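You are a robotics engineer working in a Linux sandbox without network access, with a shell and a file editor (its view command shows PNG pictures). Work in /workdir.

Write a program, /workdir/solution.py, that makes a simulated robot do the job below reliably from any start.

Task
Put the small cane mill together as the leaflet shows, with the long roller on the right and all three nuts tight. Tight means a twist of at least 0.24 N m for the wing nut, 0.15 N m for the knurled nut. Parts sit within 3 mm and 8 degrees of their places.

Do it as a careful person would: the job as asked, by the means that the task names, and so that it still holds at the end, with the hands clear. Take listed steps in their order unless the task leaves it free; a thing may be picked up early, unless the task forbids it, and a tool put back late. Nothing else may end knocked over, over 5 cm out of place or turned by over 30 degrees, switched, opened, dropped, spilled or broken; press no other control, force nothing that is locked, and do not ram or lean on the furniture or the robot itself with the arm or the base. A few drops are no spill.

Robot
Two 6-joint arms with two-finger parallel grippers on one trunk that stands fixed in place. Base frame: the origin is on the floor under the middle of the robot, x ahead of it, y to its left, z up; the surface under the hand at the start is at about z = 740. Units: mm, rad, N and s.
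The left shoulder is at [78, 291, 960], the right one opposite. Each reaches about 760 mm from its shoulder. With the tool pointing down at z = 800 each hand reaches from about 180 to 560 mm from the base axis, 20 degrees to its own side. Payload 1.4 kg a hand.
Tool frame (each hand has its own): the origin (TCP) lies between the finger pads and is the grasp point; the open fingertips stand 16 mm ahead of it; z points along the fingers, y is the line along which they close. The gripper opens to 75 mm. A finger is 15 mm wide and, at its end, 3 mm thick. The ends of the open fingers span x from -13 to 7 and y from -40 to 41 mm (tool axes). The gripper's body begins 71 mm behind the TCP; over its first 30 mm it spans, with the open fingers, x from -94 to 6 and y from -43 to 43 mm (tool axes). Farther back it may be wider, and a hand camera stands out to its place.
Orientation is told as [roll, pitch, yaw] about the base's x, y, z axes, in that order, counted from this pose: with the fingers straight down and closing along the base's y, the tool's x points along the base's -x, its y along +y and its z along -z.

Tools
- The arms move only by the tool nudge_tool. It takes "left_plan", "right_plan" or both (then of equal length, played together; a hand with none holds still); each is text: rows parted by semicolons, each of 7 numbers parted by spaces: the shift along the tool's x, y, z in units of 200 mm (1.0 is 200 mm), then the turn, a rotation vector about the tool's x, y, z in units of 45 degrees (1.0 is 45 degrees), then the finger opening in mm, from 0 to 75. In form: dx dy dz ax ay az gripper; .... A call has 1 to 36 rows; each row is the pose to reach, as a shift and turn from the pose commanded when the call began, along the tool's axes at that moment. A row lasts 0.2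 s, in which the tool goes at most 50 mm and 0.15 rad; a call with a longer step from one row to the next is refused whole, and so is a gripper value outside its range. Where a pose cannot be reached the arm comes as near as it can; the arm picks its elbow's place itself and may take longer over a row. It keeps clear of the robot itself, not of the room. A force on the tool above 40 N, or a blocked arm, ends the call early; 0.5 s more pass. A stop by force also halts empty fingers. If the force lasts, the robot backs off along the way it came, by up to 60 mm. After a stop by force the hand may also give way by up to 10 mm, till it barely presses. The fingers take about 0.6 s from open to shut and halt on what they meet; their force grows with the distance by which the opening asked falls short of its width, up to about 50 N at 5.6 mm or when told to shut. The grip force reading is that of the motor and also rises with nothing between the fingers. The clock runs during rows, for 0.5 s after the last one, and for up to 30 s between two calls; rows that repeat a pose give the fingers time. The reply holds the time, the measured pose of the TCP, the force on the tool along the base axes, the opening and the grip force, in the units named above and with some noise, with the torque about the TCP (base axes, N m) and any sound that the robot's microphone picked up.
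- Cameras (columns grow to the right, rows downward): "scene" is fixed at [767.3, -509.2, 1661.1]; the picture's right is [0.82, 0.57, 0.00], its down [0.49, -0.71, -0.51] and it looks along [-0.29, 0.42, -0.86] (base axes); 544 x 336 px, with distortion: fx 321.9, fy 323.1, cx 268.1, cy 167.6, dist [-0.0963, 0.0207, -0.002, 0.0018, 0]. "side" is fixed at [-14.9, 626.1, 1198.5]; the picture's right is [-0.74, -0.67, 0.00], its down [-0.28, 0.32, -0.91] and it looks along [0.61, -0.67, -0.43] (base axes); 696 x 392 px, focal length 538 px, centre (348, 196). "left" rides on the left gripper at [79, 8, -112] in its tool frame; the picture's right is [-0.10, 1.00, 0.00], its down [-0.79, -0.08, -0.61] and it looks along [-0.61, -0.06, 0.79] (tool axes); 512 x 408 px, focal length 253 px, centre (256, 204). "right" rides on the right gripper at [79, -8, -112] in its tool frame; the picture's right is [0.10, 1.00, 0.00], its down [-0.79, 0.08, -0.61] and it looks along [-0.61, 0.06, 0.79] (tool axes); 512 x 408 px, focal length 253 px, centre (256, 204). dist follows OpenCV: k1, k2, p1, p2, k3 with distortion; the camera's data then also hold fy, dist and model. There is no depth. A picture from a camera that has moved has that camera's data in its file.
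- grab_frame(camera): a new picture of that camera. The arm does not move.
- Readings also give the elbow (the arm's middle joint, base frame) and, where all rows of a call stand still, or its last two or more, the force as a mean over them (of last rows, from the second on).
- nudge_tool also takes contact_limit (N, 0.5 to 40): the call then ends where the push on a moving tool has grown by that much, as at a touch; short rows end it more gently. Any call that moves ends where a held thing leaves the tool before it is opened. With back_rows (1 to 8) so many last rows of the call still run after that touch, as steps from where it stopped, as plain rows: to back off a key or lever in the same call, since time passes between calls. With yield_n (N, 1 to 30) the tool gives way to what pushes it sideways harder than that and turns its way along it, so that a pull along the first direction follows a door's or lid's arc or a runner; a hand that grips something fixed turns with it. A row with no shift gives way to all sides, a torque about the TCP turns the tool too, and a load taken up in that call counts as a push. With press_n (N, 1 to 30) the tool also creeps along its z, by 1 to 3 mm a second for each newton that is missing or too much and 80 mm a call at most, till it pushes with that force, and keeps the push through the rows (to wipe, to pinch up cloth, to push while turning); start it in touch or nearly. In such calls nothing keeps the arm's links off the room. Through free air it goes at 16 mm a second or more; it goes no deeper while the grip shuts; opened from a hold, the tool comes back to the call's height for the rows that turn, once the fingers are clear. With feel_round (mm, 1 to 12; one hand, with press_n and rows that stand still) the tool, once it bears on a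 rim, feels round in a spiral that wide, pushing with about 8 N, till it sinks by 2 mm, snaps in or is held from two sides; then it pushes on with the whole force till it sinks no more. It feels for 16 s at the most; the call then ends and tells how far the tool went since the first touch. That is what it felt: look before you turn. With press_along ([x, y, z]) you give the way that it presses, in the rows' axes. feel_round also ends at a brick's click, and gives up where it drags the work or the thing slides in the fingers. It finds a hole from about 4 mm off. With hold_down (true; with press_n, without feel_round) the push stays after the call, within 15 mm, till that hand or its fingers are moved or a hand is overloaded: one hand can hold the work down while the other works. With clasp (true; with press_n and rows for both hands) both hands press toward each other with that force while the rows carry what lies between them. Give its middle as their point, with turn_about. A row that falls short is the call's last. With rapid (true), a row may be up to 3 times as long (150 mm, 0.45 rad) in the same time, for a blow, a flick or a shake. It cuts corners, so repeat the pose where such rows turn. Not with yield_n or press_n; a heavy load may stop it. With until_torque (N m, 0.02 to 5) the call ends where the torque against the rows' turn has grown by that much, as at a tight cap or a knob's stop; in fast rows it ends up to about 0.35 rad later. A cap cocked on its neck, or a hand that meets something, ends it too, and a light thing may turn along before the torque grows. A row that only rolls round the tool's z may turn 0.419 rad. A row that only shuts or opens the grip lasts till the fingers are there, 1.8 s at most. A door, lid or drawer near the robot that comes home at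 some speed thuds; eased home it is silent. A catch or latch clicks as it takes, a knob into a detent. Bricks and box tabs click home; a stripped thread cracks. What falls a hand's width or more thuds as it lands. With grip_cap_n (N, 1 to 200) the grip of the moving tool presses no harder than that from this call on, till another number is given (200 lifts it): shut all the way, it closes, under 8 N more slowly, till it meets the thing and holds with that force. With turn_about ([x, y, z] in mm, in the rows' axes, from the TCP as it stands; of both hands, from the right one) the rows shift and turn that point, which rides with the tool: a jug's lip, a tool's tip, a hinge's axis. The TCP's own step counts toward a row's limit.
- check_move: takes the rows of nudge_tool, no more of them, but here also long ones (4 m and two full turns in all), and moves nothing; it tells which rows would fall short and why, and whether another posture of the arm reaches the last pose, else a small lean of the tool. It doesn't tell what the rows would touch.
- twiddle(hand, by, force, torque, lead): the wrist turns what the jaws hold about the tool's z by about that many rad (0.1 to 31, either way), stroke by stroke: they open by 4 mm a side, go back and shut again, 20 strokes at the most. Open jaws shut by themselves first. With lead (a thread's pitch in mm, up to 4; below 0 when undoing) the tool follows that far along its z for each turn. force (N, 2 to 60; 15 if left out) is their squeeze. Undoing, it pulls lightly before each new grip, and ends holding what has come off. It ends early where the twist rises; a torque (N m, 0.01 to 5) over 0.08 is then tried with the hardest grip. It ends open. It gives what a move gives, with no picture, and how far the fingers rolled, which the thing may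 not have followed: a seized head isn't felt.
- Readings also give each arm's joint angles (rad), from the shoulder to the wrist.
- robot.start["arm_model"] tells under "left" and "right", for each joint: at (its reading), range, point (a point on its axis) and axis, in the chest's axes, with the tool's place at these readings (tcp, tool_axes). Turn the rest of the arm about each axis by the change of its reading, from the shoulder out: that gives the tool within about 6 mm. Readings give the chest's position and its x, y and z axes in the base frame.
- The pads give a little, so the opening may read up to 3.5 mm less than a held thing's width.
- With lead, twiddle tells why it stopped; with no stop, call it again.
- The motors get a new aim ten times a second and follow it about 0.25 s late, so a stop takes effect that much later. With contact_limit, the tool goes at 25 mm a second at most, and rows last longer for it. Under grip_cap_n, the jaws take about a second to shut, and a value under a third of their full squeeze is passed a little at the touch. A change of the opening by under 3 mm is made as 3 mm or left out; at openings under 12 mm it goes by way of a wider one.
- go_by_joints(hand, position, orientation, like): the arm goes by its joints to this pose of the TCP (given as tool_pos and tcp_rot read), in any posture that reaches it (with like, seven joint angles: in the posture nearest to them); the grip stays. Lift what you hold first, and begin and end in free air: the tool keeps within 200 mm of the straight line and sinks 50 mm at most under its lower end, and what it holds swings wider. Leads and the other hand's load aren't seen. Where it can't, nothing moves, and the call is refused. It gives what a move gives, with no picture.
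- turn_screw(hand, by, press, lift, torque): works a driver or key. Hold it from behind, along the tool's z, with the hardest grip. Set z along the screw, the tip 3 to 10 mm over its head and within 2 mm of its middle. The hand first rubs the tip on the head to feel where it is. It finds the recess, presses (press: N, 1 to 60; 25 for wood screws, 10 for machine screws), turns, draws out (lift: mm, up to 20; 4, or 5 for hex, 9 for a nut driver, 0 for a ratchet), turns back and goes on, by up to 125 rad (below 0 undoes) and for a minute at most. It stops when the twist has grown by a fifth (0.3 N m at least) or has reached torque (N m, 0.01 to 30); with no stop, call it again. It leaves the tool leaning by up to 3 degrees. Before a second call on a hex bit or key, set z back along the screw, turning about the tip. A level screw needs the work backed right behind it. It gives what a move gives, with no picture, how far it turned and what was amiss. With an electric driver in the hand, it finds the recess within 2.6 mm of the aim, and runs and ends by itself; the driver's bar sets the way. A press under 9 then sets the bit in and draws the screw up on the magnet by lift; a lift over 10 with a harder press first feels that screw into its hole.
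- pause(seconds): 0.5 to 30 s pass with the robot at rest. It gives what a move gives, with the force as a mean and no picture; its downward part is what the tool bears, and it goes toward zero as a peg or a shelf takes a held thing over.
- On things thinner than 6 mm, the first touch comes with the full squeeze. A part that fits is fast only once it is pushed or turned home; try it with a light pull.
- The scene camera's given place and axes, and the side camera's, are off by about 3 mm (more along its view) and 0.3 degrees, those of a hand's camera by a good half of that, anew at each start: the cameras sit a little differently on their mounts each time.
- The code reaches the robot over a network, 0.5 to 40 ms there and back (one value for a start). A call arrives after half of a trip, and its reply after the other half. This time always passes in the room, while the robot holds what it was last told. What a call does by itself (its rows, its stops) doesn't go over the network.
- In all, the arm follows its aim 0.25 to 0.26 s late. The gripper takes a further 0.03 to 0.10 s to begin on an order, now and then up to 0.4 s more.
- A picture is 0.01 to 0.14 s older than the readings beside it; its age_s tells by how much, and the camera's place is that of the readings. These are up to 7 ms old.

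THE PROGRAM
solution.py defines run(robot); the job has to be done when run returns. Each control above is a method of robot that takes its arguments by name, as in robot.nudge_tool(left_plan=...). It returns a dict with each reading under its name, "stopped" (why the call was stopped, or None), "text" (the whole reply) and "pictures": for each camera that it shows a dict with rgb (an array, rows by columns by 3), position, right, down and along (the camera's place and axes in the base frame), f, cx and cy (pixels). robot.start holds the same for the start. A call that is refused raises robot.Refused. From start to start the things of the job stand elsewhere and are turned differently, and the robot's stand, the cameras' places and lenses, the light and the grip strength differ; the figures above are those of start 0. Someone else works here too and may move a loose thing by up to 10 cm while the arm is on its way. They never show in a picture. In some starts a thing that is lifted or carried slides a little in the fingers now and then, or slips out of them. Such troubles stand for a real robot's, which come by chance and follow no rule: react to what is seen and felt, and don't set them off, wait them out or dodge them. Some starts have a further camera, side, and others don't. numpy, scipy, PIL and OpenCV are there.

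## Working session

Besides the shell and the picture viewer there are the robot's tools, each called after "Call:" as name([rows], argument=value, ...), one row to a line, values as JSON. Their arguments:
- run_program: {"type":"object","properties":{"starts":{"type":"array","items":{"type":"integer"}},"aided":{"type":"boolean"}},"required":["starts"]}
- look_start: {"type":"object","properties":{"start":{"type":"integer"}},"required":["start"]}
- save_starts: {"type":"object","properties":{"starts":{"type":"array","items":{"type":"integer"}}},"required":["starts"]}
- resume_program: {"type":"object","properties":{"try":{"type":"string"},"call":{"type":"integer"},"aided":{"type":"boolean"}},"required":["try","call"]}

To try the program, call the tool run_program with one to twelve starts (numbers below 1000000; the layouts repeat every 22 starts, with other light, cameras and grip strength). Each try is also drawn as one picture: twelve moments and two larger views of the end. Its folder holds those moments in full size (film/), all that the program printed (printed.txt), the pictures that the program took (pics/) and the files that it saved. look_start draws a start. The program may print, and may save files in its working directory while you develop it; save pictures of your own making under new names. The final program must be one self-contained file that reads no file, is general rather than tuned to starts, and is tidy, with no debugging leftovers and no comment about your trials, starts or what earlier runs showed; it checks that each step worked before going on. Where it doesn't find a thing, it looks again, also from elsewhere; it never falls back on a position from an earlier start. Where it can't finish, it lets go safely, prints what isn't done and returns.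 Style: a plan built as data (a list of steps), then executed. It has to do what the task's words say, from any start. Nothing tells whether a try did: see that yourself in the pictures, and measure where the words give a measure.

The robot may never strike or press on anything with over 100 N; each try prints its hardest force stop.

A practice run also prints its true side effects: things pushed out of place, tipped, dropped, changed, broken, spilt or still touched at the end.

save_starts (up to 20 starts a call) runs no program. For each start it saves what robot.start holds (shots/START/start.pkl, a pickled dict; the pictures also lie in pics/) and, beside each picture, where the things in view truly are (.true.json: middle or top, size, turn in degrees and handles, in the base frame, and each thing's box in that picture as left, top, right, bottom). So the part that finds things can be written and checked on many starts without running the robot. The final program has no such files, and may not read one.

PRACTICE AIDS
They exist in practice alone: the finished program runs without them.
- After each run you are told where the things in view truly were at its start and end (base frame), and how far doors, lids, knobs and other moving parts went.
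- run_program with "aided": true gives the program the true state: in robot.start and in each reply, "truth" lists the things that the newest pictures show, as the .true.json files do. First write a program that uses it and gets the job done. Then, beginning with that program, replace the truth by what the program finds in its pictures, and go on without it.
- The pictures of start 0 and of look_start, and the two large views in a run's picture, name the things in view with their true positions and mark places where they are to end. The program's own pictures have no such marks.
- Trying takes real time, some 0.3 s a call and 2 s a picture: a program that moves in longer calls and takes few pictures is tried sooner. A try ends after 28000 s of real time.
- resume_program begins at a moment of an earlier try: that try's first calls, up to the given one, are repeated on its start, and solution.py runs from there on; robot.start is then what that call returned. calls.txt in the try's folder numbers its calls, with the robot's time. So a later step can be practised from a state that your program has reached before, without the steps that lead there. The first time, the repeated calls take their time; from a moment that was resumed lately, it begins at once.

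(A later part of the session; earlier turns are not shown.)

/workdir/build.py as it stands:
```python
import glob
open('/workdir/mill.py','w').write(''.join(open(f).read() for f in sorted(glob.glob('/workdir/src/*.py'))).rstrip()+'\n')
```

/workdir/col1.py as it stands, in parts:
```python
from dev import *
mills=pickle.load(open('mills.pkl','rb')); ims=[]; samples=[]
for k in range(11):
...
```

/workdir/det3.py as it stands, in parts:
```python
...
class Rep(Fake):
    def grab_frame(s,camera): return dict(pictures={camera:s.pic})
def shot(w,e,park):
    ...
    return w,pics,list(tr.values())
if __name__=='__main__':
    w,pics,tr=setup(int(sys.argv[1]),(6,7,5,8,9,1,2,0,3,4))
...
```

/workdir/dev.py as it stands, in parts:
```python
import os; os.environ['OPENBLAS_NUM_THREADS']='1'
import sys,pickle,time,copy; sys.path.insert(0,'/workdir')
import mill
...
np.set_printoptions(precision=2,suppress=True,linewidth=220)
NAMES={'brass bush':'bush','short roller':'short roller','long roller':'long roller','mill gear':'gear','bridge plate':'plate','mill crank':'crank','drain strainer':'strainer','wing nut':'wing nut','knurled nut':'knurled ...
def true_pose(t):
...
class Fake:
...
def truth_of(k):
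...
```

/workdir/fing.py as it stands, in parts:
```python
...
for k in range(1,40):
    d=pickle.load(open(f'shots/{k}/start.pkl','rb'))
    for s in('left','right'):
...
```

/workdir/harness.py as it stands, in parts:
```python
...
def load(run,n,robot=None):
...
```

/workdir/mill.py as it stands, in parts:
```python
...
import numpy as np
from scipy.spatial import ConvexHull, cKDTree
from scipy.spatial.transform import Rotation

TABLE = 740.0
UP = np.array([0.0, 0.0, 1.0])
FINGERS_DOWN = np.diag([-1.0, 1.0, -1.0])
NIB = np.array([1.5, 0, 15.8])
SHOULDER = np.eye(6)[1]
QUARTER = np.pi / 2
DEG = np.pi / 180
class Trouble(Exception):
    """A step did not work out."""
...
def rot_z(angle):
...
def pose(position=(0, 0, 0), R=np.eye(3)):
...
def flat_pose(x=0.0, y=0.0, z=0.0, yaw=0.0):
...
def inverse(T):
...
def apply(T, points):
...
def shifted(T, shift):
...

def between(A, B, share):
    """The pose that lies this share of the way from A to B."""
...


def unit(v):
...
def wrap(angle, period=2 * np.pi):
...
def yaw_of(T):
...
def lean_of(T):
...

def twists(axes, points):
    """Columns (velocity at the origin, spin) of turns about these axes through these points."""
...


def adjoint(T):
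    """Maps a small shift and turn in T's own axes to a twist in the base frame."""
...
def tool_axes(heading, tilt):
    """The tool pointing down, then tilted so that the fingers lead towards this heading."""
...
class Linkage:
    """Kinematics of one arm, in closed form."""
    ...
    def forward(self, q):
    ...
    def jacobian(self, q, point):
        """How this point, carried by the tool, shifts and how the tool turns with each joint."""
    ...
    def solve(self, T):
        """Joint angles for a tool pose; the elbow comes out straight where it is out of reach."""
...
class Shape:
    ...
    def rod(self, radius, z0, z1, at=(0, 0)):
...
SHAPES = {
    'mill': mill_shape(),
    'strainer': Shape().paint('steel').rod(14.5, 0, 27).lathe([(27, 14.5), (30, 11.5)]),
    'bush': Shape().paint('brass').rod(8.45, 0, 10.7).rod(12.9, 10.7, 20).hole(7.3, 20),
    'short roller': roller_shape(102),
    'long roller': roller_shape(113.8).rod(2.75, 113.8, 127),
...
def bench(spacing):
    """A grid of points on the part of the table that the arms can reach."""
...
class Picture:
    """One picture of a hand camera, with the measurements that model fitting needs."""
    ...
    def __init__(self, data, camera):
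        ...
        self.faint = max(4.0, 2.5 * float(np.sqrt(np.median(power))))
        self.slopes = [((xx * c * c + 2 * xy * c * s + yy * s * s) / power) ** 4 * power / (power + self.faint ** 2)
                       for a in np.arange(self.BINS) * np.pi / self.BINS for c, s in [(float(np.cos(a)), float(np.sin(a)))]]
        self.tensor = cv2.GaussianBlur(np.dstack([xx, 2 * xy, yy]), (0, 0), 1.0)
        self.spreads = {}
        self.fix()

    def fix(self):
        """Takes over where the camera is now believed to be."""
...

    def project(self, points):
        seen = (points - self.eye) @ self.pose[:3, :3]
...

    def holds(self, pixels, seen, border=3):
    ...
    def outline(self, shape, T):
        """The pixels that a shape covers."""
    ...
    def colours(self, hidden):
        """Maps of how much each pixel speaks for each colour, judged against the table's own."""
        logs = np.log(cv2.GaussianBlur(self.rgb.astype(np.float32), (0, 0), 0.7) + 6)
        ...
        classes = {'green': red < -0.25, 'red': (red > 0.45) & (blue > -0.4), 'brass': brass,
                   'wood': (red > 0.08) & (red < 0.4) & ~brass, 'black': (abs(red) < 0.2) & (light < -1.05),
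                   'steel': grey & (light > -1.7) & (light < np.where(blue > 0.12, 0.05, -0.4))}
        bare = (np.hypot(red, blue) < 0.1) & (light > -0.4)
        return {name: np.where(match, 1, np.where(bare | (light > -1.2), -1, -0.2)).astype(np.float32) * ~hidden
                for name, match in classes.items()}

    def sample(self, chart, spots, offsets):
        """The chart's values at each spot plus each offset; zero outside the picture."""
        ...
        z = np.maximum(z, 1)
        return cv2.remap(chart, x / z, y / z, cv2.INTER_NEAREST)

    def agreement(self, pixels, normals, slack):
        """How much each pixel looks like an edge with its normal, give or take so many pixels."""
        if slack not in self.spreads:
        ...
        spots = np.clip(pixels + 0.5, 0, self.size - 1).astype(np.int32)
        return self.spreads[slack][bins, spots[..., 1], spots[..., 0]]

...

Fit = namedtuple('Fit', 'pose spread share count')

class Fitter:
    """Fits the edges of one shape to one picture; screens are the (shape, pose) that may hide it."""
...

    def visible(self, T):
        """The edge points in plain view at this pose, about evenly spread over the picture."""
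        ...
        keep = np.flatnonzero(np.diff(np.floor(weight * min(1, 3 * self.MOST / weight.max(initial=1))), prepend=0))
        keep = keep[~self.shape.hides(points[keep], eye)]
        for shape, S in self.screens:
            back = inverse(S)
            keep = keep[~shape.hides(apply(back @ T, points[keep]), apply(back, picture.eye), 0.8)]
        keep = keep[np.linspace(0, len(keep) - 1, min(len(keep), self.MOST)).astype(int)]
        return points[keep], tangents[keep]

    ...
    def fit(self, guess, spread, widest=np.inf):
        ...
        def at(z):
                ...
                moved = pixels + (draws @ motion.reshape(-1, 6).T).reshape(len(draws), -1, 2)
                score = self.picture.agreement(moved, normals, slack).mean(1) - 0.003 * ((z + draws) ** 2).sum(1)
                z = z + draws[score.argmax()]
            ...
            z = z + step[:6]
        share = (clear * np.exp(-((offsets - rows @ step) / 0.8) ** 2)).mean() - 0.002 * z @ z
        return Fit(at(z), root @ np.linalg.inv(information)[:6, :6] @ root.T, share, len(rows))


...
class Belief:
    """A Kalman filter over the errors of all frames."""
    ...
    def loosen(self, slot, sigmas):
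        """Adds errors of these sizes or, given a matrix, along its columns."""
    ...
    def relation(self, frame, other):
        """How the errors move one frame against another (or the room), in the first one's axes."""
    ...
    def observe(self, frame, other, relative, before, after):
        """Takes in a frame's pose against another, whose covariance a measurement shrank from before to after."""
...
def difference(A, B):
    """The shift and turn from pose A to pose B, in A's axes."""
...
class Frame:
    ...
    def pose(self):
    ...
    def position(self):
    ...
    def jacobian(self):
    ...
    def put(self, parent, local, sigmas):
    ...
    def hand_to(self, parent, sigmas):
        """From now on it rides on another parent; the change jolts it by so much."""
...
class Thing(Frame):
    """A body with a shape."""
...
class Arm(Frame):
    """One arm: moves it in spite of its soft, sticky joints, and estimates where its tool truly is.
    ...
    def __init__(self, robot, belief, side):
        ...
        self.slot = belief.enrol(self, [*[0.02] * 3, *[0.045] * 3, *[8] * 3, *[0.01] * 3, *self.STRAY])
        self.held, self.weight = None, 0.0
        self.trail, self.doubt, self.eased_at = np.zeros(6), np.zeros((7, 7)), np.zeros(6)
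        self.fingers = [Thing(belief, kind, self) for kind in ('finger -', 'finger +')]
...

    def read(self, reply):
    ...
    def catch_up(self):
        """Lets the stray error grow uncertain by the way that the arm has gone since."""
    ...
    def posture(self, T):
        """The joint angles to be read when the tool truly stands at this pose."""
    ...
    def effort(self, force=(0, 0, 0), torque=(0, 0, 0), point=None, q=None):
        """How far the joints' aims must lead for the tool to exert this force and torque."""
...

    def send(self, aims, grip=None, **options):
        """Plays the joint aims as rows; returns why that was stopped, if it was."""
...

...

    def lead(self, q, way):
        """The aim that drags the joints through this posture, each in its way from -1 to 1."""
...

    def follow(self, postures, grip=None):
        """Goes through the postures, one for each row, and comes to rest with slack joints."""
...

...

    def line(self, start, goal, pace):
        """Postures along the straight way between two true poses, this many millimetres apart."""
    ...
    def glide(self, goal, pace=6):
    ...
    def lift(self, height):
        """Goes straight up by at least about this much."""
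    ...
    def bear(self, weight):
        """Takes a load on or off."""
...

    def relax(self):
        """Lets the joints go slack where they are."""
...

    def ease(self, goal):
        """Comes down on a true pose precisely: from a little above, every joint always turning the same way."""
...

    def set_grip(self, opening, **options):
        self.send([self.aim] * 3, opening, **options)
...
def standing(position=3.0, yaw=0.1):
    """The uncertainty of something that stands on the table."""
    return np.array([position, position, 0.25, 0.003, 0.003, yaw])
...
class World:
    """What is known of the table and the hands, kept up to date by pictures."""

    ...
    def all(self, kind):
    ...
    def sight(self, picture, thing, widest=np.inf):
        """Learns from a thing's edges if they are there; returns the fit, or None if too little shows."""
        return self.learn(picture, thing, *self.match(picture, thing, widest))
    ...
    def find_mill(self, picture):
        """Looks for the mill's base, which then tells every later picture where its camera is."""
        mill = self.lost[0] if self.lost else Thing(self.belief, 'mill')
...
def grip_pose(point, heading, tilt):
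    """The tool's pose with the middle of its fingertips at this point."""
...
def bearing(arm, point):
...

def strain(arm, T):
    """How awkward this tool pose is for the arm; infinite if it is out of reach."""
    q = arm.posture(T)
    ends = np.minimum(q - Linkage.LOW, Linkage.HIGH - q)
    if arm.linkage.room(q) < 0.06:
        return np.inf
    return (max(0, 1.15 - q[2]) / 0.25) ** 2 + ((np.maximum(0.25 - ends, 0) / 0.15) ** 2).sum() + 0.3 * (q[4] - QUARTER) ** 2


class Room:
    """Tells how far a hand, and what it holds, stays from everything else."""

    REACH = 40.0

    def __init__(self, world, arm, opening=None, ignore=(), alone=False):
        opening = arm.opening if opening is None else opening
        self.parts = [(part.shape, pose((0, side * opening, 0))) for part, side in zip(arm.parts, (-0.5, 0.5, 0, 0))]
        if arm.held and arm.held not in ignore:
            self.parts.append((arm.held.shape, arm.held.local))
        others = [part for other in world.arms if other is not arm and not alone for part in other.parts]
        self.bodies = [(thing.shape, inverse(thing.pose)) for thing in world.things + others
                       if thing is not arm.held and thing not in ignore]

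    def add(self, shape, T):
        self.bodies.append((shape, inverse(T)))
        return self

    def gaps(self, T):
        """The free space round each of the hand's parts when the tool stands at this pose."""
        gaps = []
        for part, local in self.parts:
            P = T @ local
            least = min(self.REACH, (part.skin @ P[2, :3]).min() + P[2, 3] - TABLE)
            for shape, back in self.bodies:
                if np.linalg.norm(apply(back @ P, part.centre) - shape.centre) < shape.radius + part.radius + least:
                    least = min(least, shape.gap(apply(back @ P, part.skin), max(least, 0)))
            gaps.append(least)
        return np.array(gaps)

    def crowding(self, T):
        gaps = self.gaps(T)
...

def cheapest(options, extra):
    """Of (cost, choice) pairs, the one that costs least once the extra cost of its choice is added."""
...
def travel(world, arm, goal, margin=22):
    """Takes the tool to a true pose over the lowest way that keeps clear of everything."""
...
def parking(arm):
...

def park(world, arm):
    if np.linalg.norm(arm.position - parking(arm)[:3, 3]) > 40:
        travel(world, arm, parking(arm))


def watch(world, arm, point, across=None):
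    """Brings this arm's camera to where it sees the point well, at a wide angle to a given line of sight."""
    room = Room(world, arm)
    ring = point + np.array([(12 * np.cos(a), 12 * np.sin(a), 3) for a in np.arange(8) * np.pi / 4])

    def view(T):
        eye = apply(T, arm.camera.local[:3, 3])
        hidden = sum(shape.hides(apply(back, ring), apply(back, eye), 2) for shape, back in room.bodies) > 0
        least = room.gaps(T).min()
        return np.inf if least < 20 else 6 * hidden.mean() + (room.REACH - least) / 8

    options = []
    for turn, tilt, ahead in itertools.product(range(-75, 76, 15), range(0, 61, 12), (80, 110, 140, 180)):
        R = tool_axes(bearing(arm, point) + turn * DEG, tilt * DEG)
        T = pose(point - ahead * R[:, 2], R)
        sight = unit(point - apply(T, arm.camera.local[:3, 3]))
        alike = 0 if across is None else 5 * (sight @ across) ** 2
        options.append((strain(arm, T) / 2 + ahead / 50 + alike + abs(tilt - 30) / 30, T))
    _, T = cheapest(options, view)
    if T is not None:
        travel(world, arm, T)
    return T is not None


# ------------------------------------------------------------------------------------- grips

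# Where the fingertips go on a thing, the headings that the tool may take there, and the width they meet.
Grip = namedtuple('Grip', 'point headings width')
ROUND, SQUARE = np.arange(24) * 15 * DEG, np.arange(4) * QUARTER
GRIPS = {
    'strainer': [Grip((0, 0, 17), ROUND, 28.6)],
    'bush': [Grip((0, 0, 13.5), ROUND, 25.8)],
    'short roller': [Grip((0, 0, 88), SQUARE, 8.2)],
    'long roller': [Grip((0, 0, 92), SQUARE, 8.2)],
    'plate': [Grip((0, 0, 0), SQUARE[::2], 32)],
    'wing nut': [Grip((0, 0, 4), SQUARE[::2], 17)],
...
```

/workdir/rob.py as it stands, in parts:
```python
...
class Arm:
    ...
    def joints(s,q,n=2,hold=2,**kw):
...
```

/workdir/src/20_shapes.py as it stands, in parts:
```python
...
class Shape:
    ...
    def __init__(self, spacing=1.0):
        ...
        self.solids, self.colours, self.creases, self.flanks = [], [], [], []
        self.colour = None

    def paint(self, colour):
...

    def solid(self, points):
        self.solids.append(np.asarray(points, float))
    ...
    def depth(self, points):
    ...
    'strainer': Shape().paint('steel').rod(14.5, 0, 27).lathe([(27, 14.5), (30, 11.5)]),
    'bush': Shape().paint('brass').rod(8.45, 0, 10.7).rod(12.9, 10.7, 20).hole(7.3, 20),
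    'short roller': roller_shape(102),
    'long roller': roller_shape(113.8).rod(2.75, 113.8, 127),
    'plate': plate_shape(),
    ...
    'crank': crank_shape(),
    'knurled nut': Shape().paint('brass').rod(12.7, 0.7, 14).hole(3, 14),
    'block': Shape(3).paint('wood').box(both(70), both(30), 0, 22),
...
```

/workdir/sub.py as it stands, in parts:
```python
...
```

```bash
cd /workdir && python3 - <<'EOF'
from sub import *
sub('00',"from scipy.spatial import ConvexHull, cKDTree\n","from scipy.optimize import linear_sum_assignment\nfrom scipy.spatial import ConvexHull\n")
sub('10',"def between(A, B, share):",'''def swung(T, centre, angle):
    """The pose turned about the upright axis through the centre."""
    return flat_pose(*centre, angle) @ shifted(T, -centre)


def upright(T):
    return flat_pose(*T[:3, 3], yaw_of(T))


def between(A, B, share):''')
sub('10',"def twists(axes, points):",'''def heading_of(T):
    return np.arctan2(-T[0, 1], T[1, 1])


def twists(axes, points):''')
# telltales
sub('20',"        self.colour = None\n","        self.colour, self.telltale = None, (np.inf, -np.inf)\n")
sub('20',"    def solid(self, points):",'''    def told_by(self, radius, height):
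        """Its edges within this radius and above this height tell it from a thing that looks alike."""
        self.telltale = radius, height
        return self

    def solid(self, points):''')
sub('20',".rod(12.9, 10.7, 20).hole(7.3, 20),",".rod(12.9, 10.7, 20).hole(7.3, 20).told_by(9, 19),")
sub('20',"roller_shape(102),","roller_shape(102).told_by(9, 95),")
sub('20',".rod(2.75, 113.8, 127),",".rod(2.75, 113.8, 127).told_by(9, 104),")
sub('20',".rod(12.7, 0.7, 14).hole(3, 14),",".rod(12.7, 0.7, 14).hole(3, 14).told_by(9, 13),")
# sight
sub('30','''        self.slopes = [((xx * c * c + 2 * xy * c * s + yy * s * s) / power) ** 4 * power / (power + self.faint ** 2)
                       for a in np.arange(self.BINS) * np.pi / self.BINS for c, s in [(float(np.cos(a)), float(np.sin(a)))]]
''','''        strength = 255 * power / (power + self.faint ** 2)
        self.slopes = [np.uint8(((xx * c * c + 2 * xy * c * s + yy * s * s) / power) ** 4 * strength)
                       for a in np.arange(self.BINS) * np.pi / self.BINS for c, s in [np.float32([np.cos(a), np.sin(a)])]]
''')
sub('30','"""How much each pixel looks like an edge with its normal, give or take so many pixels."""','"""How much the pixels look like edges with their normals, give or take so many pixels."""')
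sub('30',"return self.spreads[slack][bins, spots[..., 1], spots[..., 0]]","return self.spreads[slack][bins, spots[..., 1], spots[..., 0]].mean(-1) / 255")
sub('30',"self.picture.agreement(moved, normals, slack).mean(1) -","self.picture.agreement(moved, normals, slack) -")
sub('30',"'pose spread share count'","'pose spread share telltale count'")
span('30',"        share = (clear * np.exp","\n\n\n",'''        matches = clear * np.exp(-((offsets - rows @ step) / 0.8) ** 2)
        telling = (np.hypot(*edges[0].T[:2]) < self.shape.telltale[0]) & (edges[0][:, 2] > self.shape.telltale[1])
        return Fit(at(z), root @ np.linalg.inv(information)[:6, :6] @ root.T, matches.mean() - 0.002 * z @ z,
                   (matches[telling].sum() + 1) / (telling.sum() + 3), len(rows))''')
sub('30','''        keep = keep[~self.shape.hides(points[keep], eye)]
        for shape, S in self.screens:
            back = inverse(S)
            keep = keep[~shape.hides(apply(back @ T, points[keep]), apply(back, picture.eye), 0.8)]
        keep = keep[np.linspace''','''        keep = keep[self.unhidden(T, points[keep])]
        keep = keep[np.linspace''')
sub('30','''    def visible(self, T):''','''    def unhidden(self, T, points):
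        """The indices of those of the shape's points that nothing hides."""
        keep = np.flatnonzero(~self.shape.hides(points, apply(inverse(T), self.picture.eye)))
        for shape, S in self.screens:
            back = inverse(S)
            keep = keep[~shape.hides(apply(back @ T, points[keep]), apply(back, self.picture.eye), 0.8)]
        return keep

    def greenness(self, T):
        """How much of the shape's place in the picture has the mill's colour."""
        skin = self.shape.skin
        pixels, seen = self.picture.project(apply(T, skin[self.unhidden(T, skin)]))
        column, row = pixels[self.picture.holds(pixels, seen)].astype(int).T
        red, green, _ = self.picture.rgb[row, column].T
        return (red + 4.0 < 0.75 * green).sum() / max(1, len(red))

    def visible(self, T):''')
sub('30',"""        return {name: np.where(match, 1, np.where(bare | (light > -1.2), -1, -0.2)).astype(np.float32) * ~hidden
                for name, match in classes.items()}""","""        against = np.where(light > -1.2, -5, -1)
        return {name: np.int8(np.where(match, 5, against) * ~hidden) for name, match in classes.items()}""")
sub('30',"        bare = (np.hypot(red, blue) < 0.1) & (light > -0.4)\n","")
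sub('30',"                   'wood': (red > 0.08) & (red < 0.4) & ~brass, 'black'","                   'wood': (red > 0.08) & (red < 0.4) & ~brass, 'black'")
sub('30','"""Maps of how much each pixel speaks for each colour, judged against the table\'s own."""','"""Maps of how much each pixel speaks for each colour, from -5 to 5, judged against the table\'s own."""')
sub('30',"return cv2.remap(chart, x / z, y / z, cv2.INTER_NEAREST)","return cv2.remap(chart, x / z, y / z, cv2.INTER_NEAREST) / np.float32(5)")
EOF
cat > src/60_world.py <<'EOF'
# ------------------------------------------------------------------------------------- world

# How each kind of thing stands: its heights over the table, the turn after which it looks the
# same, and the share of its edges that must show for it to count as found.
Stance = namedtuple('Stance', 'heights period share')
STANCES = {
    'mill': Stance([0], 4 * QUARTER, 0.34),
    'plate': Stance([12, 0], 2 * QUARTER, 0.45),
    'crank': Stance([0], 4 * QUARTER, 0.38),
    'gear': Stance([0], QUARTER, 0.2),
    'long roller': Stance([8], QUARTER, 0.33),
    'short roller': Stance([8], QUARTER, 0.33),
    'bush': Stance([0], 0, 0.38),
    'knurled nut': Stance([0], 0, 0.38),
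    'strainer': Stance([0], 0, 0.38),
    'wing nut': Stance([0], 2 * QUARTER, 0.35),
}
LOOKALIKES = [['plate'], ['crank'], ['gear'], ['long roller', 'short roller'], ['bush', 'knurled nut'],
              ['strainer', 'wing nut']]
NUDGE = np.array([3, 3, 0.5, 0.02, 0.02, 0.15])
SLIP = np.array([2.5, 0.2, 2.5, 0.01, 0.08, 0.02])
Find = namedtuple('Find', 'merit pose')


def standing(position=3.0, yaw=0.1):
    """The uncertainty of something that stands on the table."""
    return np.array([position, position, 0.25, 0.003, 0.003, yaw])


def yaws(kind, step):
    period = STANCES[kind].period
    return np.linspace(0, period, max(1, round(period / step)), endpoint=False)


def best_fit(fits):
    return max(fits, key=lambda fit: fit.share if fit else -1)


class World:
    """What is known of the table and the hands, kept up to date by pictures."""

    GRAIN = np.diag(np.square([0.08] * 3 + [0.0015] * 3))
    LIKELY, SURE = 0.22, 0.34

    def __init__(self, robot, kinds):
        self.robot, self.belief = robot, Belief()
        self.left, self.right = self.arms = [Arm(robot, self.belief, side) for side in ('left', 'right')]
        self.mill, self.rest, self.block = (Thing(self.belief, kind) for kind in ('mill', 'rest', 'block'))
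        self.things, self.lost = [], [Thing(self.belief, kind) for kind in kinds]
        self.fitted = {}

    def other(self, arm):
        return self.arms[arm is self.left]

    def loose(self, kind):
        return [thing for thing in self.things if thing.kind == kind and thing.parent is None]

    def on_mill(self, thing):
        """A thing's pose in the mill's axes."""
        return inverse(self.mill.pose) @ thing.pose

    def admit(self, thing, parent, T, sigmas):
        thing.put(parent, T, sigmas)
        self.things += [thing] * (thing not in self.things)
        self.lost = [each for each in self.lost if each is not thing]

    def lose(self, thing):
        thing.put(None, thing.pose, [0] * 6)
        self.things.remove(thing)
        self.lost.append(thing)

    # following things

    def fitter(self, picture, shape, but=None):
        bodies = picture.hands + [(thing.shape, thing.pose) for thing in self.things if thing is not but]
        return Fitter(picture, shape, bodies)

    def shoot(self, arm, but=None):
        """A new picture from this arm's camera, placed by the fingers and the standing things that it shows."""
        arm.catch_up()
        picture = Picture(self.robot.grab_frame(camera=arm.side)['pictures'][arm.side], arm.camera)
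        if not arm.held:
            for finger in arm.fingers:
                self.sight(picture, finger)
        self.refresh(picture)
        for thing in self.things:
            if thing is not but and not isinstance(thing.parent, Arm):
                self.sight(picture, thing)
        return picture

    def refresh(self, picture):
        picture.fix()
        picture.hands = [(part.shape, part.pose) for arm in self.arms for part in arm.parts
                         if part.kind != 'camera' or arm.camera is not picture.camera]

    def doubt(self, picture, thing):
        """The covariance of a thing's pose as this picture's camera sees it."""
        rows = self.belief.relation(thing, picture.camera)
        return rows @ self.belief.spread @ rows.T + self.GRAIN

    def match(self, picture, thing, turn=0.0, jolt=np.zeros((6, 6)), widest=np.inf):
        """Fits a thing to the picture near where it is expected."""
        spread = self.doubt(picture, thing) + jolt @ jolt.T
        return self.fitter(picture, thing.shape, thing).fit(thing.pose @ flat_pose(yaw=turn), spread, widest)

    def learn(self, picture, thing, fit):
        if fit and fit.share > self.LIKELY:
            self.belief.observe(thing, picture.camera, inverse(picture.pose) @ fit.pose, self.doubt(picture, thing), fit.spread)
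            self.refresh(picture) if picture.hands else picture.fix()
        return fit

    def sight(self, picture, thing):
        """Learns from a thing's edges if they are there; returns the fit, or None if too little shows."""
        return self.learn(picture, thing, self.match(picture, thing))

    def track(self, picture, thing, jolt):
        """Fits a thing that may have been moved along the jolt's columns; also tells whether it was."""
        steady = self.match(picture, thing)
        moved = steady and self.match(picture, thing, jolt=jolt)
        if moved and moved.share > max(self.SURE, steady.share + 0.15):
            self.belief.loosen(thing.slot, jolt)
            return moved, True
        return steady, False

    def follow_held(self, picture, thing, settled):
        """A held thing's own camera shows whether it has slid, but cannot well tell how far off it is."""
        slip = adjoint(inverse(thing.local) @ pose(NIB)) * SLIP
        if not settled:
            self.belief.loosen(thing.slot, np.c_[slip / 8, np.diag([0.3] * 3 + [0.005] * 3)])
        fit, slid = self.track(picture, thing, slip)
        if slid or not settled:
            self.learn(picture, thing, fit)
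            sight = unit(apply(inverse(thing.pose), picture.eye) - thing.shape.centre)
            self.belief.loosen(thing.slot, np.r_[1.2 * sight, 0, 0, 0][:, None])
        return fit

    def follow_turned(self, picture, thing, jolt):
        """Finds a thing again that may be turned by any angle."""
        self.belief.loosen(thing.slot, jolt)
        turns = yaws(thing.kind, 15 * DEG) if thing.shape.girth < 40 else [0]
        fit = best_fit(self.match(picture, thing, turn) for turn in turns)
        if fit and fit.share > self.LIKELY:
            turn = wrap(yaw_of(inverse(thing.pose) @ fit.pose), STANCES[thing.kind].period or 1e-6)
            thing.local = thing.local @ flat_pose(yaw=turn)
        return self.sight(picture, thing)

    def look(self, arm, thing, settled=True):
        """Takes a picture and learns from it, last about this thing; tells whether that showed."""
        picture = self.shoot(arm, thing)
        if thing.parent is arm:
            fit = self.follow_held(picture, thing, settled)
        elif isinstance(thing.parent, Arm):
            self.belief.loosen(thing.slot, [0.1] * 3 + [0.002] * 3)
            fit = self.sight(picture, thing)
        elif not settled:
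            fit = self.follow_turned(picture, thing, [0, 0, 0, 0, 0, 0.15] if thing.parent else NUDGE)
        elif thing.parent:
            fit = self.sight(picture, thing)
        else:
            fit = self.learn(picture, thing, self.track(picture, thing, np.diag(NUDGE))[0])
        return self.shows(picture, thing, fit)

    def shows(self, picture, thing, fit):
        """The mill's own edges must not pass for those of a part."""
        if not fit or fit.share < self.LIKELY:
            return False
        return thing.shape.colours[0] == 'green' or self.fitter(picture, thing.shape, thing).greenness(fit.pose) < 0.5

    # finding things

    def charts(self, pictures):
        """Each picture's colour maps, with what is known already left out."""
        masks = (sum(picture.outline(*body) for body in self.fitter(picture, None).screens) for picture in pictures)
        return [picture.colours(cv2.dilate(mask, np.ones((3, 3))) > 0) for picture, mask in zip(pictures, masks)]

    def votes(self, kind, pictures, charts):
        """The poses at which this kind's colours best stand out in the pictures, each with its score."""
        shape, probes = SHAPES[kind], SHAPES[kind].probes()
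        colour, points = next(iter(probes.items()))
        middle = points[:, 2].mean() * UP
        heart = {colour: points[np.argsort(np.linalg.norm(points - middle, axis=1))[:6]]}
        ring = {colour: middle + [(shape.girth + 12) * rot_z(a)[0] for a in np.arange(10) * np.pi / 5]}

        def vote(spots, yaw, probes):
            evidence = np.vstack([picture.sample(chart[colour], spots, points @ rot_z(-yaw))
                                  for picture, chart in zip(pictures, charts) for colour, points in probes.items()])
            return evidence.sum(0) / (abs(evidence).sum(0) + 0.5 * len(evidence) / len(pictures))

        def contrast(spots):
            return vote(spots, 0, heart) > np.maximum(vote(spots, 0, ring) + 0.4, 0)

        found = []
        for height in STANCES[kind].heights:
            spots = bench(max(3, shape.radius / 25)) + height * UP
            spots = np.vstack([part[contrast(part)] for part in np.array_split(spots, 4)])[:20000]
            if not len(spots):
                continue
            turns = yaws(kind, 8 / shape.girth)
            scores = np.array([vote(spots, yaw, probes) for yaw in turns])
            best, turn = scores.max(0) - 0.3 * (vote(spots, 0, ring) + 0.8), turns[scores.argmax(0)]
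            for _ in range(7):
                k = best.argmax()
                if best[k] > 0.15:
                    found.append((best[k], flat_pose(*spots[k], turn[k])))
                best[np.linalg.norm(spots - spots[k], axis=1) < 1.3 * shape.girth] = -1
        return found

    def find_mill(self, picture):
        """Looks for the mill's base, which then tells every later picture where its camera is."""
        for _, guess in self.votes('mill', [picture], self.charts([picture]))[:2]:
            self.mill.put(None, guess, standing(25, 0.15))
            fit = self.match(picture, self.mill, widest=8)
            if fit and fit.share > STANCES['mill'].share:
                self.learn(picture, self.mill, fit)
                self.things.append(self.mill)
                return True
        return False

    def judge(self, kind, vote, guess, pictures):
        """Fits a thing of this kind near the guess in the clearest pictures; None if it is not there."""
        shape = SHAPES[kind]
        fitters = [self.fitter(picture, shape) for picture in pictures]
        fitters.sort(key=lambda fitter: -len(fitter.visible(guess)[0]) / np.linalg.norm(fitter.picture.eye - guess[:3, 3]))
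        turns = yaws(kind, 15 * DEG) if shape.girth < 40 else [0]
        spread = np.diag(np.square(standing(3.5, 0.12 if shape.girth < 40 else 0.05)))
        best = best_fit(fitters[0].fit(guess @ flat_pose(yaw=turn), spread) for turn in turns)
        if not best:
            return None
        spread = np.diag(np.square(standing(2, 0.05)))
        fits = [best, *filter(None, (fitter.fit(best.pose, spread) for fitter in fitters[1:3]))]
        share, telltale = np.average([(fit.share, fit.telltale) for fit in fits], 0, [fit.count for fit in fits])
        return Find(share + (telltale + vote) / 2, upright(best.pose)) if share > STANCES[kind].share else None

    def search(self, pictures):
        """Looks for the lost things in the pictures, the big ones first."""
        for kinds in LOOKALIKES:
            wanted, sites = [thing for thing in self.lost if thing.kind in kinds], []
            charts = wanted and self.charts(pictures)
            for kind in sorted({thing.kind for thing in wanted}):
                finds = (self.judge(kind, *candidate, pictures) for candidate in self.votes(kind, pictures, charts))
                for find in sorted(filter(None, finds), key=lambda find: -find.merit):
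                    near = (site for site in sites for other in site.values()
                            if np.linalg.norm(other.pose[:2, 3] - find.pose[:2, 3]) < 1.4 * SHAPES[kind].girth)
                    site = next(near, {})
                    sites += [site] * (not site)
                    site.setdefault(kind, find)
            merits = [[site[thing.kind].merit if thing.kind in site else 0 for site in sites] for thing in wanted]
            for row, column in zip(*linear_sum_assignment(merits, maximize=True)) if sites else ():
                if merits[row][column]:
                    self.admit(wanted[row], None, sites[column][wanted[row].kind].pose, standing())
                    self.add_stand(wanted[row])

    def add_stand(self, thing):
        """The plate lies on a rest and the two rollers stand in a block."""
        rollers = [roller.position for roller in self.loose('long roller') + self.loose('short roller')]
        if thing.kind == 'plate' and thing.position[2] > TABLE + 6:
            self.admit(self.rest, None, shifted(thing.pose, -12 * UP), standing())
        elif 'roller' in thing.kind and len(rollers) == 2:
            middle, (dx, dy, _) = np.mean(rollers, 0), rollers[1] - rollers[0]
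            self.admit(self.block, None, flat_pose(*middle[:2], TABLE, np.arctan2(dy, dx)), standing())


EOF
python3 - <<'EOF'
import sys; sys.path.insert(0,'/workdir')
from sub import *
sub('30',"        self.spreads = {}\n","        self.spreads, self.hands = {}, []\n")
EOF
cat > det4.py <<'EOF'
from dev import *
ALL=['plate','crank','gear','gear','long roller','short roller','bush','bush','knurled nut','strainer','wing nut','wing nut']
class Rep(Fake):
    def grab_frame(s,camera): return dict(pictures={camera:s.pic})
def shot(w,e,park):
    for a in w.arms: a.q=a.aim=park[a.side]
    a=getattr(w,e['side']); a.q,a.aim,a.opening=e['q'],e['aim'],e['opening']
    for f,s in zip(a.fingers,(-.5,.5)): f.local=pose((0,s*a.opening,0))
    w.robot.pic=e['pic']; return w.shoot(a)
def setup(k,order):
    st,log=pickle.load(open(f'runs/010_start{k}/log.pkl','rb')); w=World(Rep(st),ALL); park={a.side:a.posture(pose((300,-400*a.linkage.sign,1020),tool_axes(0,0))) for a in w.arms}
    pics=[]
    for i in order:
        p=shot(w,log[i],park)
        if w.things or w.find_mill(p): pics.append(p)
        else: print('no mill',i)
    tr={tuple(t['centre']):true_pose(t) for e in log for t in e['truth'] if t['name'] in NAMES}
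    return w,pics,list(tr.values())
J=World.judge; LOG=[]
def judge(w,kind,vote,g,pics):
    f=J(w,kind,vote,g,pics)
    if f: LOG.append((kind,vote,f))
    return f
World.judge=judge
for k in [int(a) for a in sys.argv[1:]] or range(11):
    t0=time.time(); w,pics,tr=setup(k,(6,7,5,1,2,0)); t1=time.time(); LOG.clear(); w.search(pics); out=[]
    for t in w.things[1:]:
        d,T=min(((np.linalg.norm(T[:3,3]-t.position),T) for n,T in tr if n==t.kind),key=lambda x:x[0])
        per=STANCES[t.kind].period if t.kind in STANCES else np.pi
        out.append('%s %.0f'%(t.kind[:3],d)+('/%.0f'%(wrap(yaw_of(T)-yaw_of(t.pose),per)/DEG) if per else ''))
    print(k,'%.1fs %.1fs'%(t1-t0,time.time()-t1),[t.kind for t in w.lost],' '.join(out))
    def who(f):
        d,n=min((np.linalg.norm(f.pose[:2,3]-X[:2,3]),n) for n,X in tr if n not in('rest','block')); return n[:2] if d<20 else '-'
    print('     ',' '.join('%s@%s %.2f'%(k[:2],who(f),f.merit) for k,v,f in LOG if k not in('plate','crank','gear')))
EOF
python3 build.py && python3 det4.py
```

```text
0 0.6s 3.4s [] pla 4/1 res 4/1 cra 8/1 gea 9/1 gea 8/1 lon 3/3 sho 4/-0 blo 3/1 bus 3 bus 1 knu 10 str 2 win 11/2 win 6/1
      lo@lo 1.03 lo@sh 0.76 lo@sh 0.58 lo@lo 0.82 sh@lo 1.02 sh@sh 1.01 sh@lo 0.89 sh@sh 0.81 bu@bu 1.40 bu@kn 0.95 bu@bu 1.26 kn@kn 1.56 kn@bu 1.07 kn@bu 0.90 st@st 1.29 st@- 0.90 wi@wi 1.37 wi@wi 1.28
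1 0.7s 3.7s [] pla 9/0 res 9/0 cra 13/-0 gea 14/0 gea 14/0 lon 15/5 sho 11/2 blo 13/-2 bus 10 bus 9 knu 12 str 9 win 8/3 win 11/1
      lo@lo 1.10 lo@sh 0.69 lo@lo 0.79 sh@lo 1.09 sh@sh 0.92 sh@sh 0.73 sh@lo 0.80 sh@lo 0.79 bu@kn 0.92 bu@bu 1.26 bu@bu 1.21 kn@kn 1.26 kn@bu 0.94 kn@bu 0.99 st@- 0.89 st@st 1.21 wi@wi 1.22 wi@wi 1.12
2 0.6s 3.1s [] pla 10/0 res 10/0 cra 7/0 gea 8/0 gea 7/-0 lon 7/1 sho 8/-3 blo 8/-2 bus 10 bus 9 knu 9 str 9 win 13/2 win 10/2
      lo@lo 1.10 lo@sh 0.81 lo@lo 0.84 sh@lo 1.10 sh@sh 1.05 sh@sh 0.88 sh@- 0.59 bu@bu 1.49 bu@bu 1.41 bu@kn 1.01 kn@kn 1.28 kn@bu 1.14 kn@bu 0.91 st@- 0.88 st@st 1.34 wi@wi 1.27 wi@wi 1.15
3 0.5s 3.3s [] pla 4/0 res 4/0 cra 5/0 gea 6/1 gea 5/0 lon 4/6 sho 1/-2 blo 3/3 bus 2 bus 2 knu 6 str 2 win 8/1 win 8/1
      lo@lo 1.01 lo@sh 0.71 lo@sh 0.59 lo@lo 0.74 sh@lo 1.02 sh@sh 0.94 sh@sh 0.79 sh@lo 0.82 bu@bu 1.29 bu@bu 1.21 bu@kn 0.90 kn@kn 1.26 kn@bu 1.04 kn@bu 1.03 st@st 1.32 wi@wi 1.21 wi@wi 1.20
4 0.6s 3.3s [] pla 5/1 res 5/1 cra 13/1 gea 15/2 gea 16/2 lon 13/2 sho 7/-2 blo 10/2 bus 4 bus 5 knu 14 str 5 win 17/2 win 12/1
      lo@lo 0.91 lo@sh 0.75 sh@sh 1.02 sh@lo 0.92 bu@bu 1.36 bu@bu 1.27 bu@kn 0.86 kn@bu 1.15 kn@bu 1.08 kn@kn 1.05 st@- 1.07 st@st 1.25 wi@wi 1.16 wi@wi 1.14
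5 0.6s 3.5s [] pla 10/-0 res 10/-0 cra 4/0 gea 15/2 gea 3/1 lon 4/3 sho 9/-9 blo 3/-7 bus 11 bus 11 knu 12 str 317 win 7/3 win 2/-0
      lo@sh 0.77 lo@lo 0.90 lo@sh 0.64 lo@lo 0.71 sh@lo 0.82 sh@sh 0.80 sh@sh 0.70 sh@lo 0.72 bu@bu 1.35 bu@kn 0.94 bu@bu 0.98 kn@bu 1.09 kn@kn 1.34 kn@bu 0.78 st@- 0.94 wi@wi 1.15 wi@- 0.93 wi@wi 1.29
6 0.6s 4.3s [] pla 10/-0 res 10/-0 cra 3/-0 gea 3/-0 gea 3/0 lon 2/1 sho 3/-2 blo 3/-0 bus 2 bus 3 knu 0 str 3 win 1/-0 win 2/-1
      lo@lo 1.04 lo@sh 0.88 lo@sh 0.73 lo@- 0.71 lo@- 0.74 sh@sh 1.12 sh@lo 1.06 sh@sh 1.01 sh@- 0.73 sh@- 0.81 bu@bu 1.60 bu@bu 1.43 bu@kn 0.88 kn@bu 1.14 kn@bu 1.08 kn@kn 1.38 st@st 1.25 st@bu 0.90 wi@wi 1.31 wi@wi 1.20
7 0.6s 4.0s [] pla 1/-1 res 1/-1 cra 3/2 gea 9/0 gea 8/1 lon 3/-7 sho 2/3 blo 2/-1 bus 2 bus 1 knu 8 str 1 win 4/2 win 3/2
      lo@lo 1.03 lo@sh 0.75 lo@lo 0.83 lo@sh 0.59 sh@lo 0.99 sh@sh 0.94 sh@sh 0.79 sh@lo 0.74 bu@kn 0.94 bu@bu 1.09 bu@bu 1.20 kn@kn 1.20 kn@bu 1.08 kn@bu 1.05 st@st 1.16 wi@wi 1.18 wi@wi 1.13
8 0.6s 3.0s [] pla 1/-1 res 1/-1 cra 8/-1 gea 8/-0 gea 10/-1 lon 6/-16 sho 2/4 blo 4/-1 bus 1 bus 7 knu 11 str 1 win 7/1 win 7/-1
      lo@lo 0.99 lo@sh 0.86 sh@lo 1.03 sh@sh 1.02 sh@lo 0.80 sh@sh 0.68 bu@bu 1.35 bu@bu 1.37 bu@kn 0.99 kn@kn 1.29 kn@bu 1.11 kn@bu 1.10 st@st 1.38 wi@wi 1.10 wi@wi 1.28
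9 0.5s 2.9s [] pla 2/-0 res 2/-0 cra 4/-1 gea 5/-0 gea 4/-0 lon 3/1 sho 3/5 blo 3/-1 bus 2 bus 2 knu 2 str 2 win 2/1 win 2/-0
      lo@lo 0.99 lo@sh 0.97 lo@sh 0.71 sh@sh 1.16 sh@lo 0.96 sh@sh 0.95 bu@bu 1.46 bu@bu 1.40 bu@kn 1.09 kn@kn 1.37 kn@bu 1.11 kn@bu 1.02 st@st 1.39 st@- 0.90 st@- 0.78 wi@wi 1.26 wi@wi 1.23
10 0.5s 3.0s [] pla 12/-0 res 12/-0 cra 8/-0 gea 9/-0 gea 8/0 lon 6/15 sho 8/4 blo 7/-2 bus 10 bus 9 knu 10 str 10 win 8/1 win 10/1
      lo@lo 0.93 lo@sh 0.81 lo@lo 0.63 sh@lo 0.97 sh@sh 0.94 sh@sh 0.72 sh@lo 0.68 bu@bu 1.41 bu@bu 1.38 bu@kn 0.93 kn@kn 1.23 kn@bu 1.07 kn@bu 1.05 st@st 1.44 st@- 1.05 wi@wi 1.18 wi@wi 1.09
```

```bash
cd /workdir && python3 - <<'EOF'
from sub import *
# ---- arm
span('50',"    def send(self, aims, grip=None, **options):","    def lead(self, q, way):",'''    def send(self, aims, grips=None, **options):
        """Plays the joint aims as rows, with one opening for all or one for each; tells why it was stopped."""
        rows, last = [], self.aim
        for aim, grip in zip(aims, np.broadcast_to(self.grip if grips is None else grips, len(aims))):
            step = difference(self.linkage.forward(last), self.linkage.forward(aim))
            count = int(max(np.linalg.norm(step[:3]) / 42, np.linalg.norm(step[3:]) / 0.14)) + 1
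            rows.extend((row, np.clip(grip, 0, 75)) for row in np.linspace(last, aim, count + 1)[1:])
            last = aim
        for first in range(0, len(rows), 36):
            start, batch = self.linkage.forward(self.aim), rows[first:first + 36]
            steps = (np.r_[difference(start, self.linkage.forward(aim)) / np.repeat([200, np.pi / 4], 3), grip]
                     for aim, grip in batch)
            plan = ';'.join(' '.join(f'{value:.6f}' for value in step) for step in steps)
            reply = self.robot.nudge_tool(**{self.side + '_plan': plan}, **options)
            self.aim, self.grip = batch[-1]
            self.read(reply)
            if reply['stopped'] or any('out of reach' in key for key in reply):
                self.jump(self.q)
                return reply['stopped'] or 'out of reach'
        return None

    def jump(self, q):
        """Goes by the joints, which also makes the commanded pose known again."""
        T, like = self.linkage.forward(q), np.zeros(7)
        like[self.JOINTS], self.aim = q, q
        angles = Rotation.from_matrix(T[:3, :3] @ FINGERS_DOWN).as_euler('xyz')
        self.read(self.robot.go_by_joints(hand=self.side, position=T[:3, 3].tolist(), orientation=angles.tolist(),
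                                          like=like.tolist()))

''')
span('50',"    def follow(self, postures, grip=None):","    def line(self, start, goal, pace):",'''    def leads(self, postures, push=0):
        """The aims that take the joints from the first posture through the others, pushing down with this force."""
        ways = np.clip(np.diff(postures, axis=0) / 0.001, -1, 1)
        return [self.lead(q, way) + self.effort(-push * UP, q=q) for q, way in zip(postures[1:], ways)]

    def move(self, aims, grips=None):
        stop = self.send(aims, grips)
        if stop:
            raise Trouble(f'the {self.side} arm was stopped: {stop}')

    def follow(self, postures):
        """Goes through the postures, one for each row, and comes to rest with slack joints."""
        aims = self.leads([self.q, *postures])
        self.move(aims + aims[-1:] + [self.lead(postures[-1], 0)])

    def drag(self, poses, push=0, **options):
        """Goes from the first true pose through the others and stays tense; tells why it was stopped."""
        aims = self.leads([self.posture(T) for T in poses], push)
        return self.send(aims + aims[-1:], **options)

''')
span('50',"    def relax(self):","    def ease(self, goal):",'''    def slack(self):
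        """The aim at which the joints push on nothing."""
        return self.lead(self.bent + self.FLEX * (self.lead(self.q, 0) - self.q), 0)

    def relax(self):
        for _ in range(1 + (abs(self.aim - self.slack()).max() > 0.08)):
            self.move(np.linspace(self.aim, self.slack(), 3)[1:])

    def swoop(self, point):
        """How a point in the hand moves for each millimetre that the shoulder alone raises it, and that turn."""
        way = self.linkage.jacobian(self.q, point - self.position + self.linkage.forward(self.q)[:3, 3])[:3, 1]
        return way / way[2], SHOULDER / way[2]

    def dip(self, depth, point):
        """Lowers a point in the hand by the shoulder alone, so that no other joint slips."""
        start = self.aim + self.lead(self.q, SHOULDER) - self.lead(self.q, 0)
        aims = list(np.linspace(start, start - depth * self.swoop(point)[1], int(depth / 2) + 2))
        self.move(aims + aims[-1:])

    def press(self, force, point):
        """Pushes straight down at this point, then goes slack."""
        aim = self.lead(self.q, SHOULDER) + self.effort(-force * UP, point=point)
        self.send([*np.linspace(self.aim, aim, 3 + int(force / 8))[1:], aim, aim])
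        self.relax()

''')
span('50',"    def set_grip(self, opening, **options):",None,'''    def set_grip(self, opening):
        self.move([self.aim] * 2, opening)


''')
sub('30','''    def project(self, points):''','''    def carry(self, change):
        """Goes along with a change in where the whole scene is believed to be."""
        self.pose, self.hands = change @ self.pose, [(shape, change @ T) for shape, T in self.hands]
        self.eye = self.pose[:3, 3]
        return self

    def project(self, points):''')
sub('60','''        steady = self.match(picture, thing)
        moved = steady and self.match(picture, thing, jolt=jolt)
        if moved and moved.share > max(self.SURE, steady.share + 0.15):
            self.belief.loosen(thing.slot, jolt)
            return moved, True
        return steady, False
''','''        steady = self.match(picture, thing)
        for scale in (1, 2.5):
            moved = steady and self.match(picture, thing, jolt=scale * jolt)
            if moved and moved.share > max(self.SURE, steady.share + 0.15):
                self.belief.loosen(thing.slot, scale * jolt)
                return moved, True
            if not steady or steady.share > self.SURE:
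                break
        return steady, False
''')
sub('60',"        self.fitted = {}\n","        self.fitted, self.steadying = {}, None\n")
# ---- routes
span('70',"def strain(arm, T):","def cheapest(options, extra):",'''def strain(arm, T):
    """How awkward this tool pose is for the arm; infinite if it is out of reach."""
    q = arm.linkage.solve(shifted(T, -arm.errors[6:9])) - arm.errors[:6]
    ends = np.minimum(q - Linkage.LOW, Linkage.HIGH - q)
    if arm.linkage.room(q) < 0.08:
        return np.inf
    return (max(0, 1.15 - q[2]) / 0.25) ** 2 + ((np.maximum(0.25 - ends, 0) / 0.15) ** 2).sum() + 0.3 * (q[4] - QUARTER) ** 2


def hand_parts(arm, opening):
    return [(part.shape, pose((0, side * opening, 0))) for part, side in zip(arm.parts, (-0.5, 0.5, 0, 0))]


class Room:
    """Tells how far a hand, and what it holds, stays from everything else."""

    REACH = 40.0
    COMFORT = np.array([[12, 12, 25, 25], [0, 0, 12, 12]])

    def __init__(self, world, arm, opening=None, ignore=None, alone=False):
        self.parts = hand_parts(arm, max(arm.opening, arm.grip) if opening is None else opening)
        if arm.held and arm.held is not ignore:
            self.parts.append((arm.held.shape, arm.held.local))
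        others = [] if alone else world.other(arm).parts
        self.bodies = [(thing.shape, inverse(thing.pose)) for thing in world.things + others
                       if thing is not arm.held and thing is not ignore]

    def reserve(self, arm, opening, T):
        """Keeps free the place that another hand will take at this pose."""
        self.bodies += [(shape, inverse(T @ local)) for shape, local in hand_parts(arm, opening)]

    def gap(self, part, P):
        least = self.REACH
        for shape, back in self.bodies:
            if np.linalg.norm(apply(back @ P, part.centre) - shape.centre) < shape.radius + part.radius + least:
                least = min(least, shape.gap(apply(back @ P, part.skin), max(least, 0)))
        return least

    def gaps(self, T):
        """The free space round each of the hand's parts, and half its height, with the tool at this pose."""
        placed = [(part, T @ local) for part, local in self.parts]
        return np.array([[self.gap(part, P) for part, P in placed],
                         [((part.skin @ P[2, :3]).min() + P[2, 3] - TABLE) / 2 for part, P in placed]])

    def crowding(self, T):
        gaps = self.gaps(T)
        return np.inf if gaps.min() < -0.4 else ((np.maximum(self.COMFORT - gaps[:, :4], 0) / 8) ** 2).sum()


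''')
span('70',"def park(world, arm):",None,'''def park(world, arm):
    if arm is not world.steadying and np.linalg.norm(arm.position - parking(arm)[:3, 3]) > 40:
        arm.grip = 75
        travel(world, arm, parking(arm))


def overlook(world, arm, point):
    """Brings this arm's camera high over a point on the table, which then shows clear of the fingers."""
    options, arm.grip, room = [], 75, Room(world, arm, 75)
    for turn, tilt, height in itertools.product((-20, 0, 20), range(-12, 55, 6), (220, 260)):
        R = tool_axes(bearing(arm, point) + turn * DEG, tilt * DEG)
        sight, eye = R @ [-0.34, 0, 0.94], R @ arm.camera.local[:3, 3]
        T = pose(point + sight * (eye[2] + height) / sight[2] - eye, R)
        options.append((strain(arm, T) + abs(tilt) / 15 + abs(turn) / 40 + height / 40, T))
    _, T = cheapest(options, lambda T: 0 if room.gaps(T).min() > 25 else np.inf)
    if T is not None:
        travel(world, arm, T)
    return T is not None


def watch(world, arm, point, depth=0):
    """Brings this arm's camera to where it sees the point well, while the other hand may go down by the depth."""
    other, arm.grip = world.other(arm), 75
    room, across = Room(world, arm), unit(point - other.camera.position)
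    screens = list(room.bodies)
    for rise in (-depth, 35):
        room.reserve(other, other.opening + 18, shifted(other.pose, rise * UP))
    ring = point + np.array([(12 * np.cos(a), 12 * np.sin(a), 3) for a in np.arange(8) * np.pi / 4])

    def view(T):
        eye = apply(T, arm.camera.local[:3, 3])
        hidden = sum(shape.hides(apply(back, ring), apply(back, eye), 2) for shape, back in screens) > 0
        least = min(room.gaps(T).min(), room.REACH)
        return np.inf if least < 18 else 6 * hidden.mean() + (room.REACH - least) / 8

    options = []
    for turn, tilt, ahead in itertools.product(range(-75, 76, 15), range(0, 61, 12), (80, 110, 140, 180)):
        R = tool_axes(bearing(arm, point) + turn * DEG, tilt * DEG)
        T = pose(point - ahead * R[:, 2], R)
        alike = unit(point - apply(T, arm.camera.local[:3, 3])) @ across
        options.append((strain(arm, T) / 2 + ahead / 50 + 5 * alike ** 2 + abs(tilt - 30) / 30, T))
    _, T = cheapest(options, view)
    if T is not None:
        travel(world, arm, T)
    return T is not None


''')
EOF
cat > src/75_grips.py <<'EOF'
# ------------------------------------------------------------------------------------- grips

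# Where the fingertips go on a thing, the tool's headings that come to the same there, the width
# that the fingers meet, and the least tilt that keeps the hand off the rest of the thing.
Grip = namedtuple('Grip', 'point headings width tilt', defaults=[0])
ROUND, SQUARE = tuple(np.arange(24) * 15 * DEG), tuple(np.arange(4) * QUARTER)
KNOB_GRIPS = [Grip((102.1, 0, 28), (heading,), 22.4) for heading in ROUND]
GRIPS = {
    'strainer': [Grip((0, 0, 17), ROUND, 28.6)],
    'bush': [Grip((0, 0, 13.5), ROUND, 25.2)],
    'short roller': [Grip((0, 0, 88), SQUARE, 8.2)],
    'long roller': [Grip((0, 0, 92), SQUARE, 8.2)],
    'plate': [Grip((0, 0, 2.5), SQUARE[::2], 32)],
    'wing nut': [Grip((0, 0, 4), SQUARE[::2], 15.5)],
    'gear': [Grip((0, 0, 12), SQUARE, 17)],
    'crank': [Grip((42, 0, 4), (0,), 11, 20 * DEG), Grip((42, 0, 4), (np.pi,), 11)],
    'knurled nut': [Grip((0, 0, 4), ROUND, 25)],
}
WEIGHTS = {'short roller': 5.5, 'long roller': 5.6, 'plate': 4.0, 'crank': 1.3, 'gear': 0.8, 'bush': 0.4}
GAPE = 18
Hold = namedtuple('Hold', 'arm grip tilt')
Carry = namedtuple('Carry', 'cost arm grip tool goal')


class Place:
    """The ways to hold a thing that stands at one of these poses, and what each costs."""

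    def __init__(self, world, thing, poses, grips, care=1):
        self.rooms = {(arm, width): Room(world, arm, width + GAPE, thing, alone=True)
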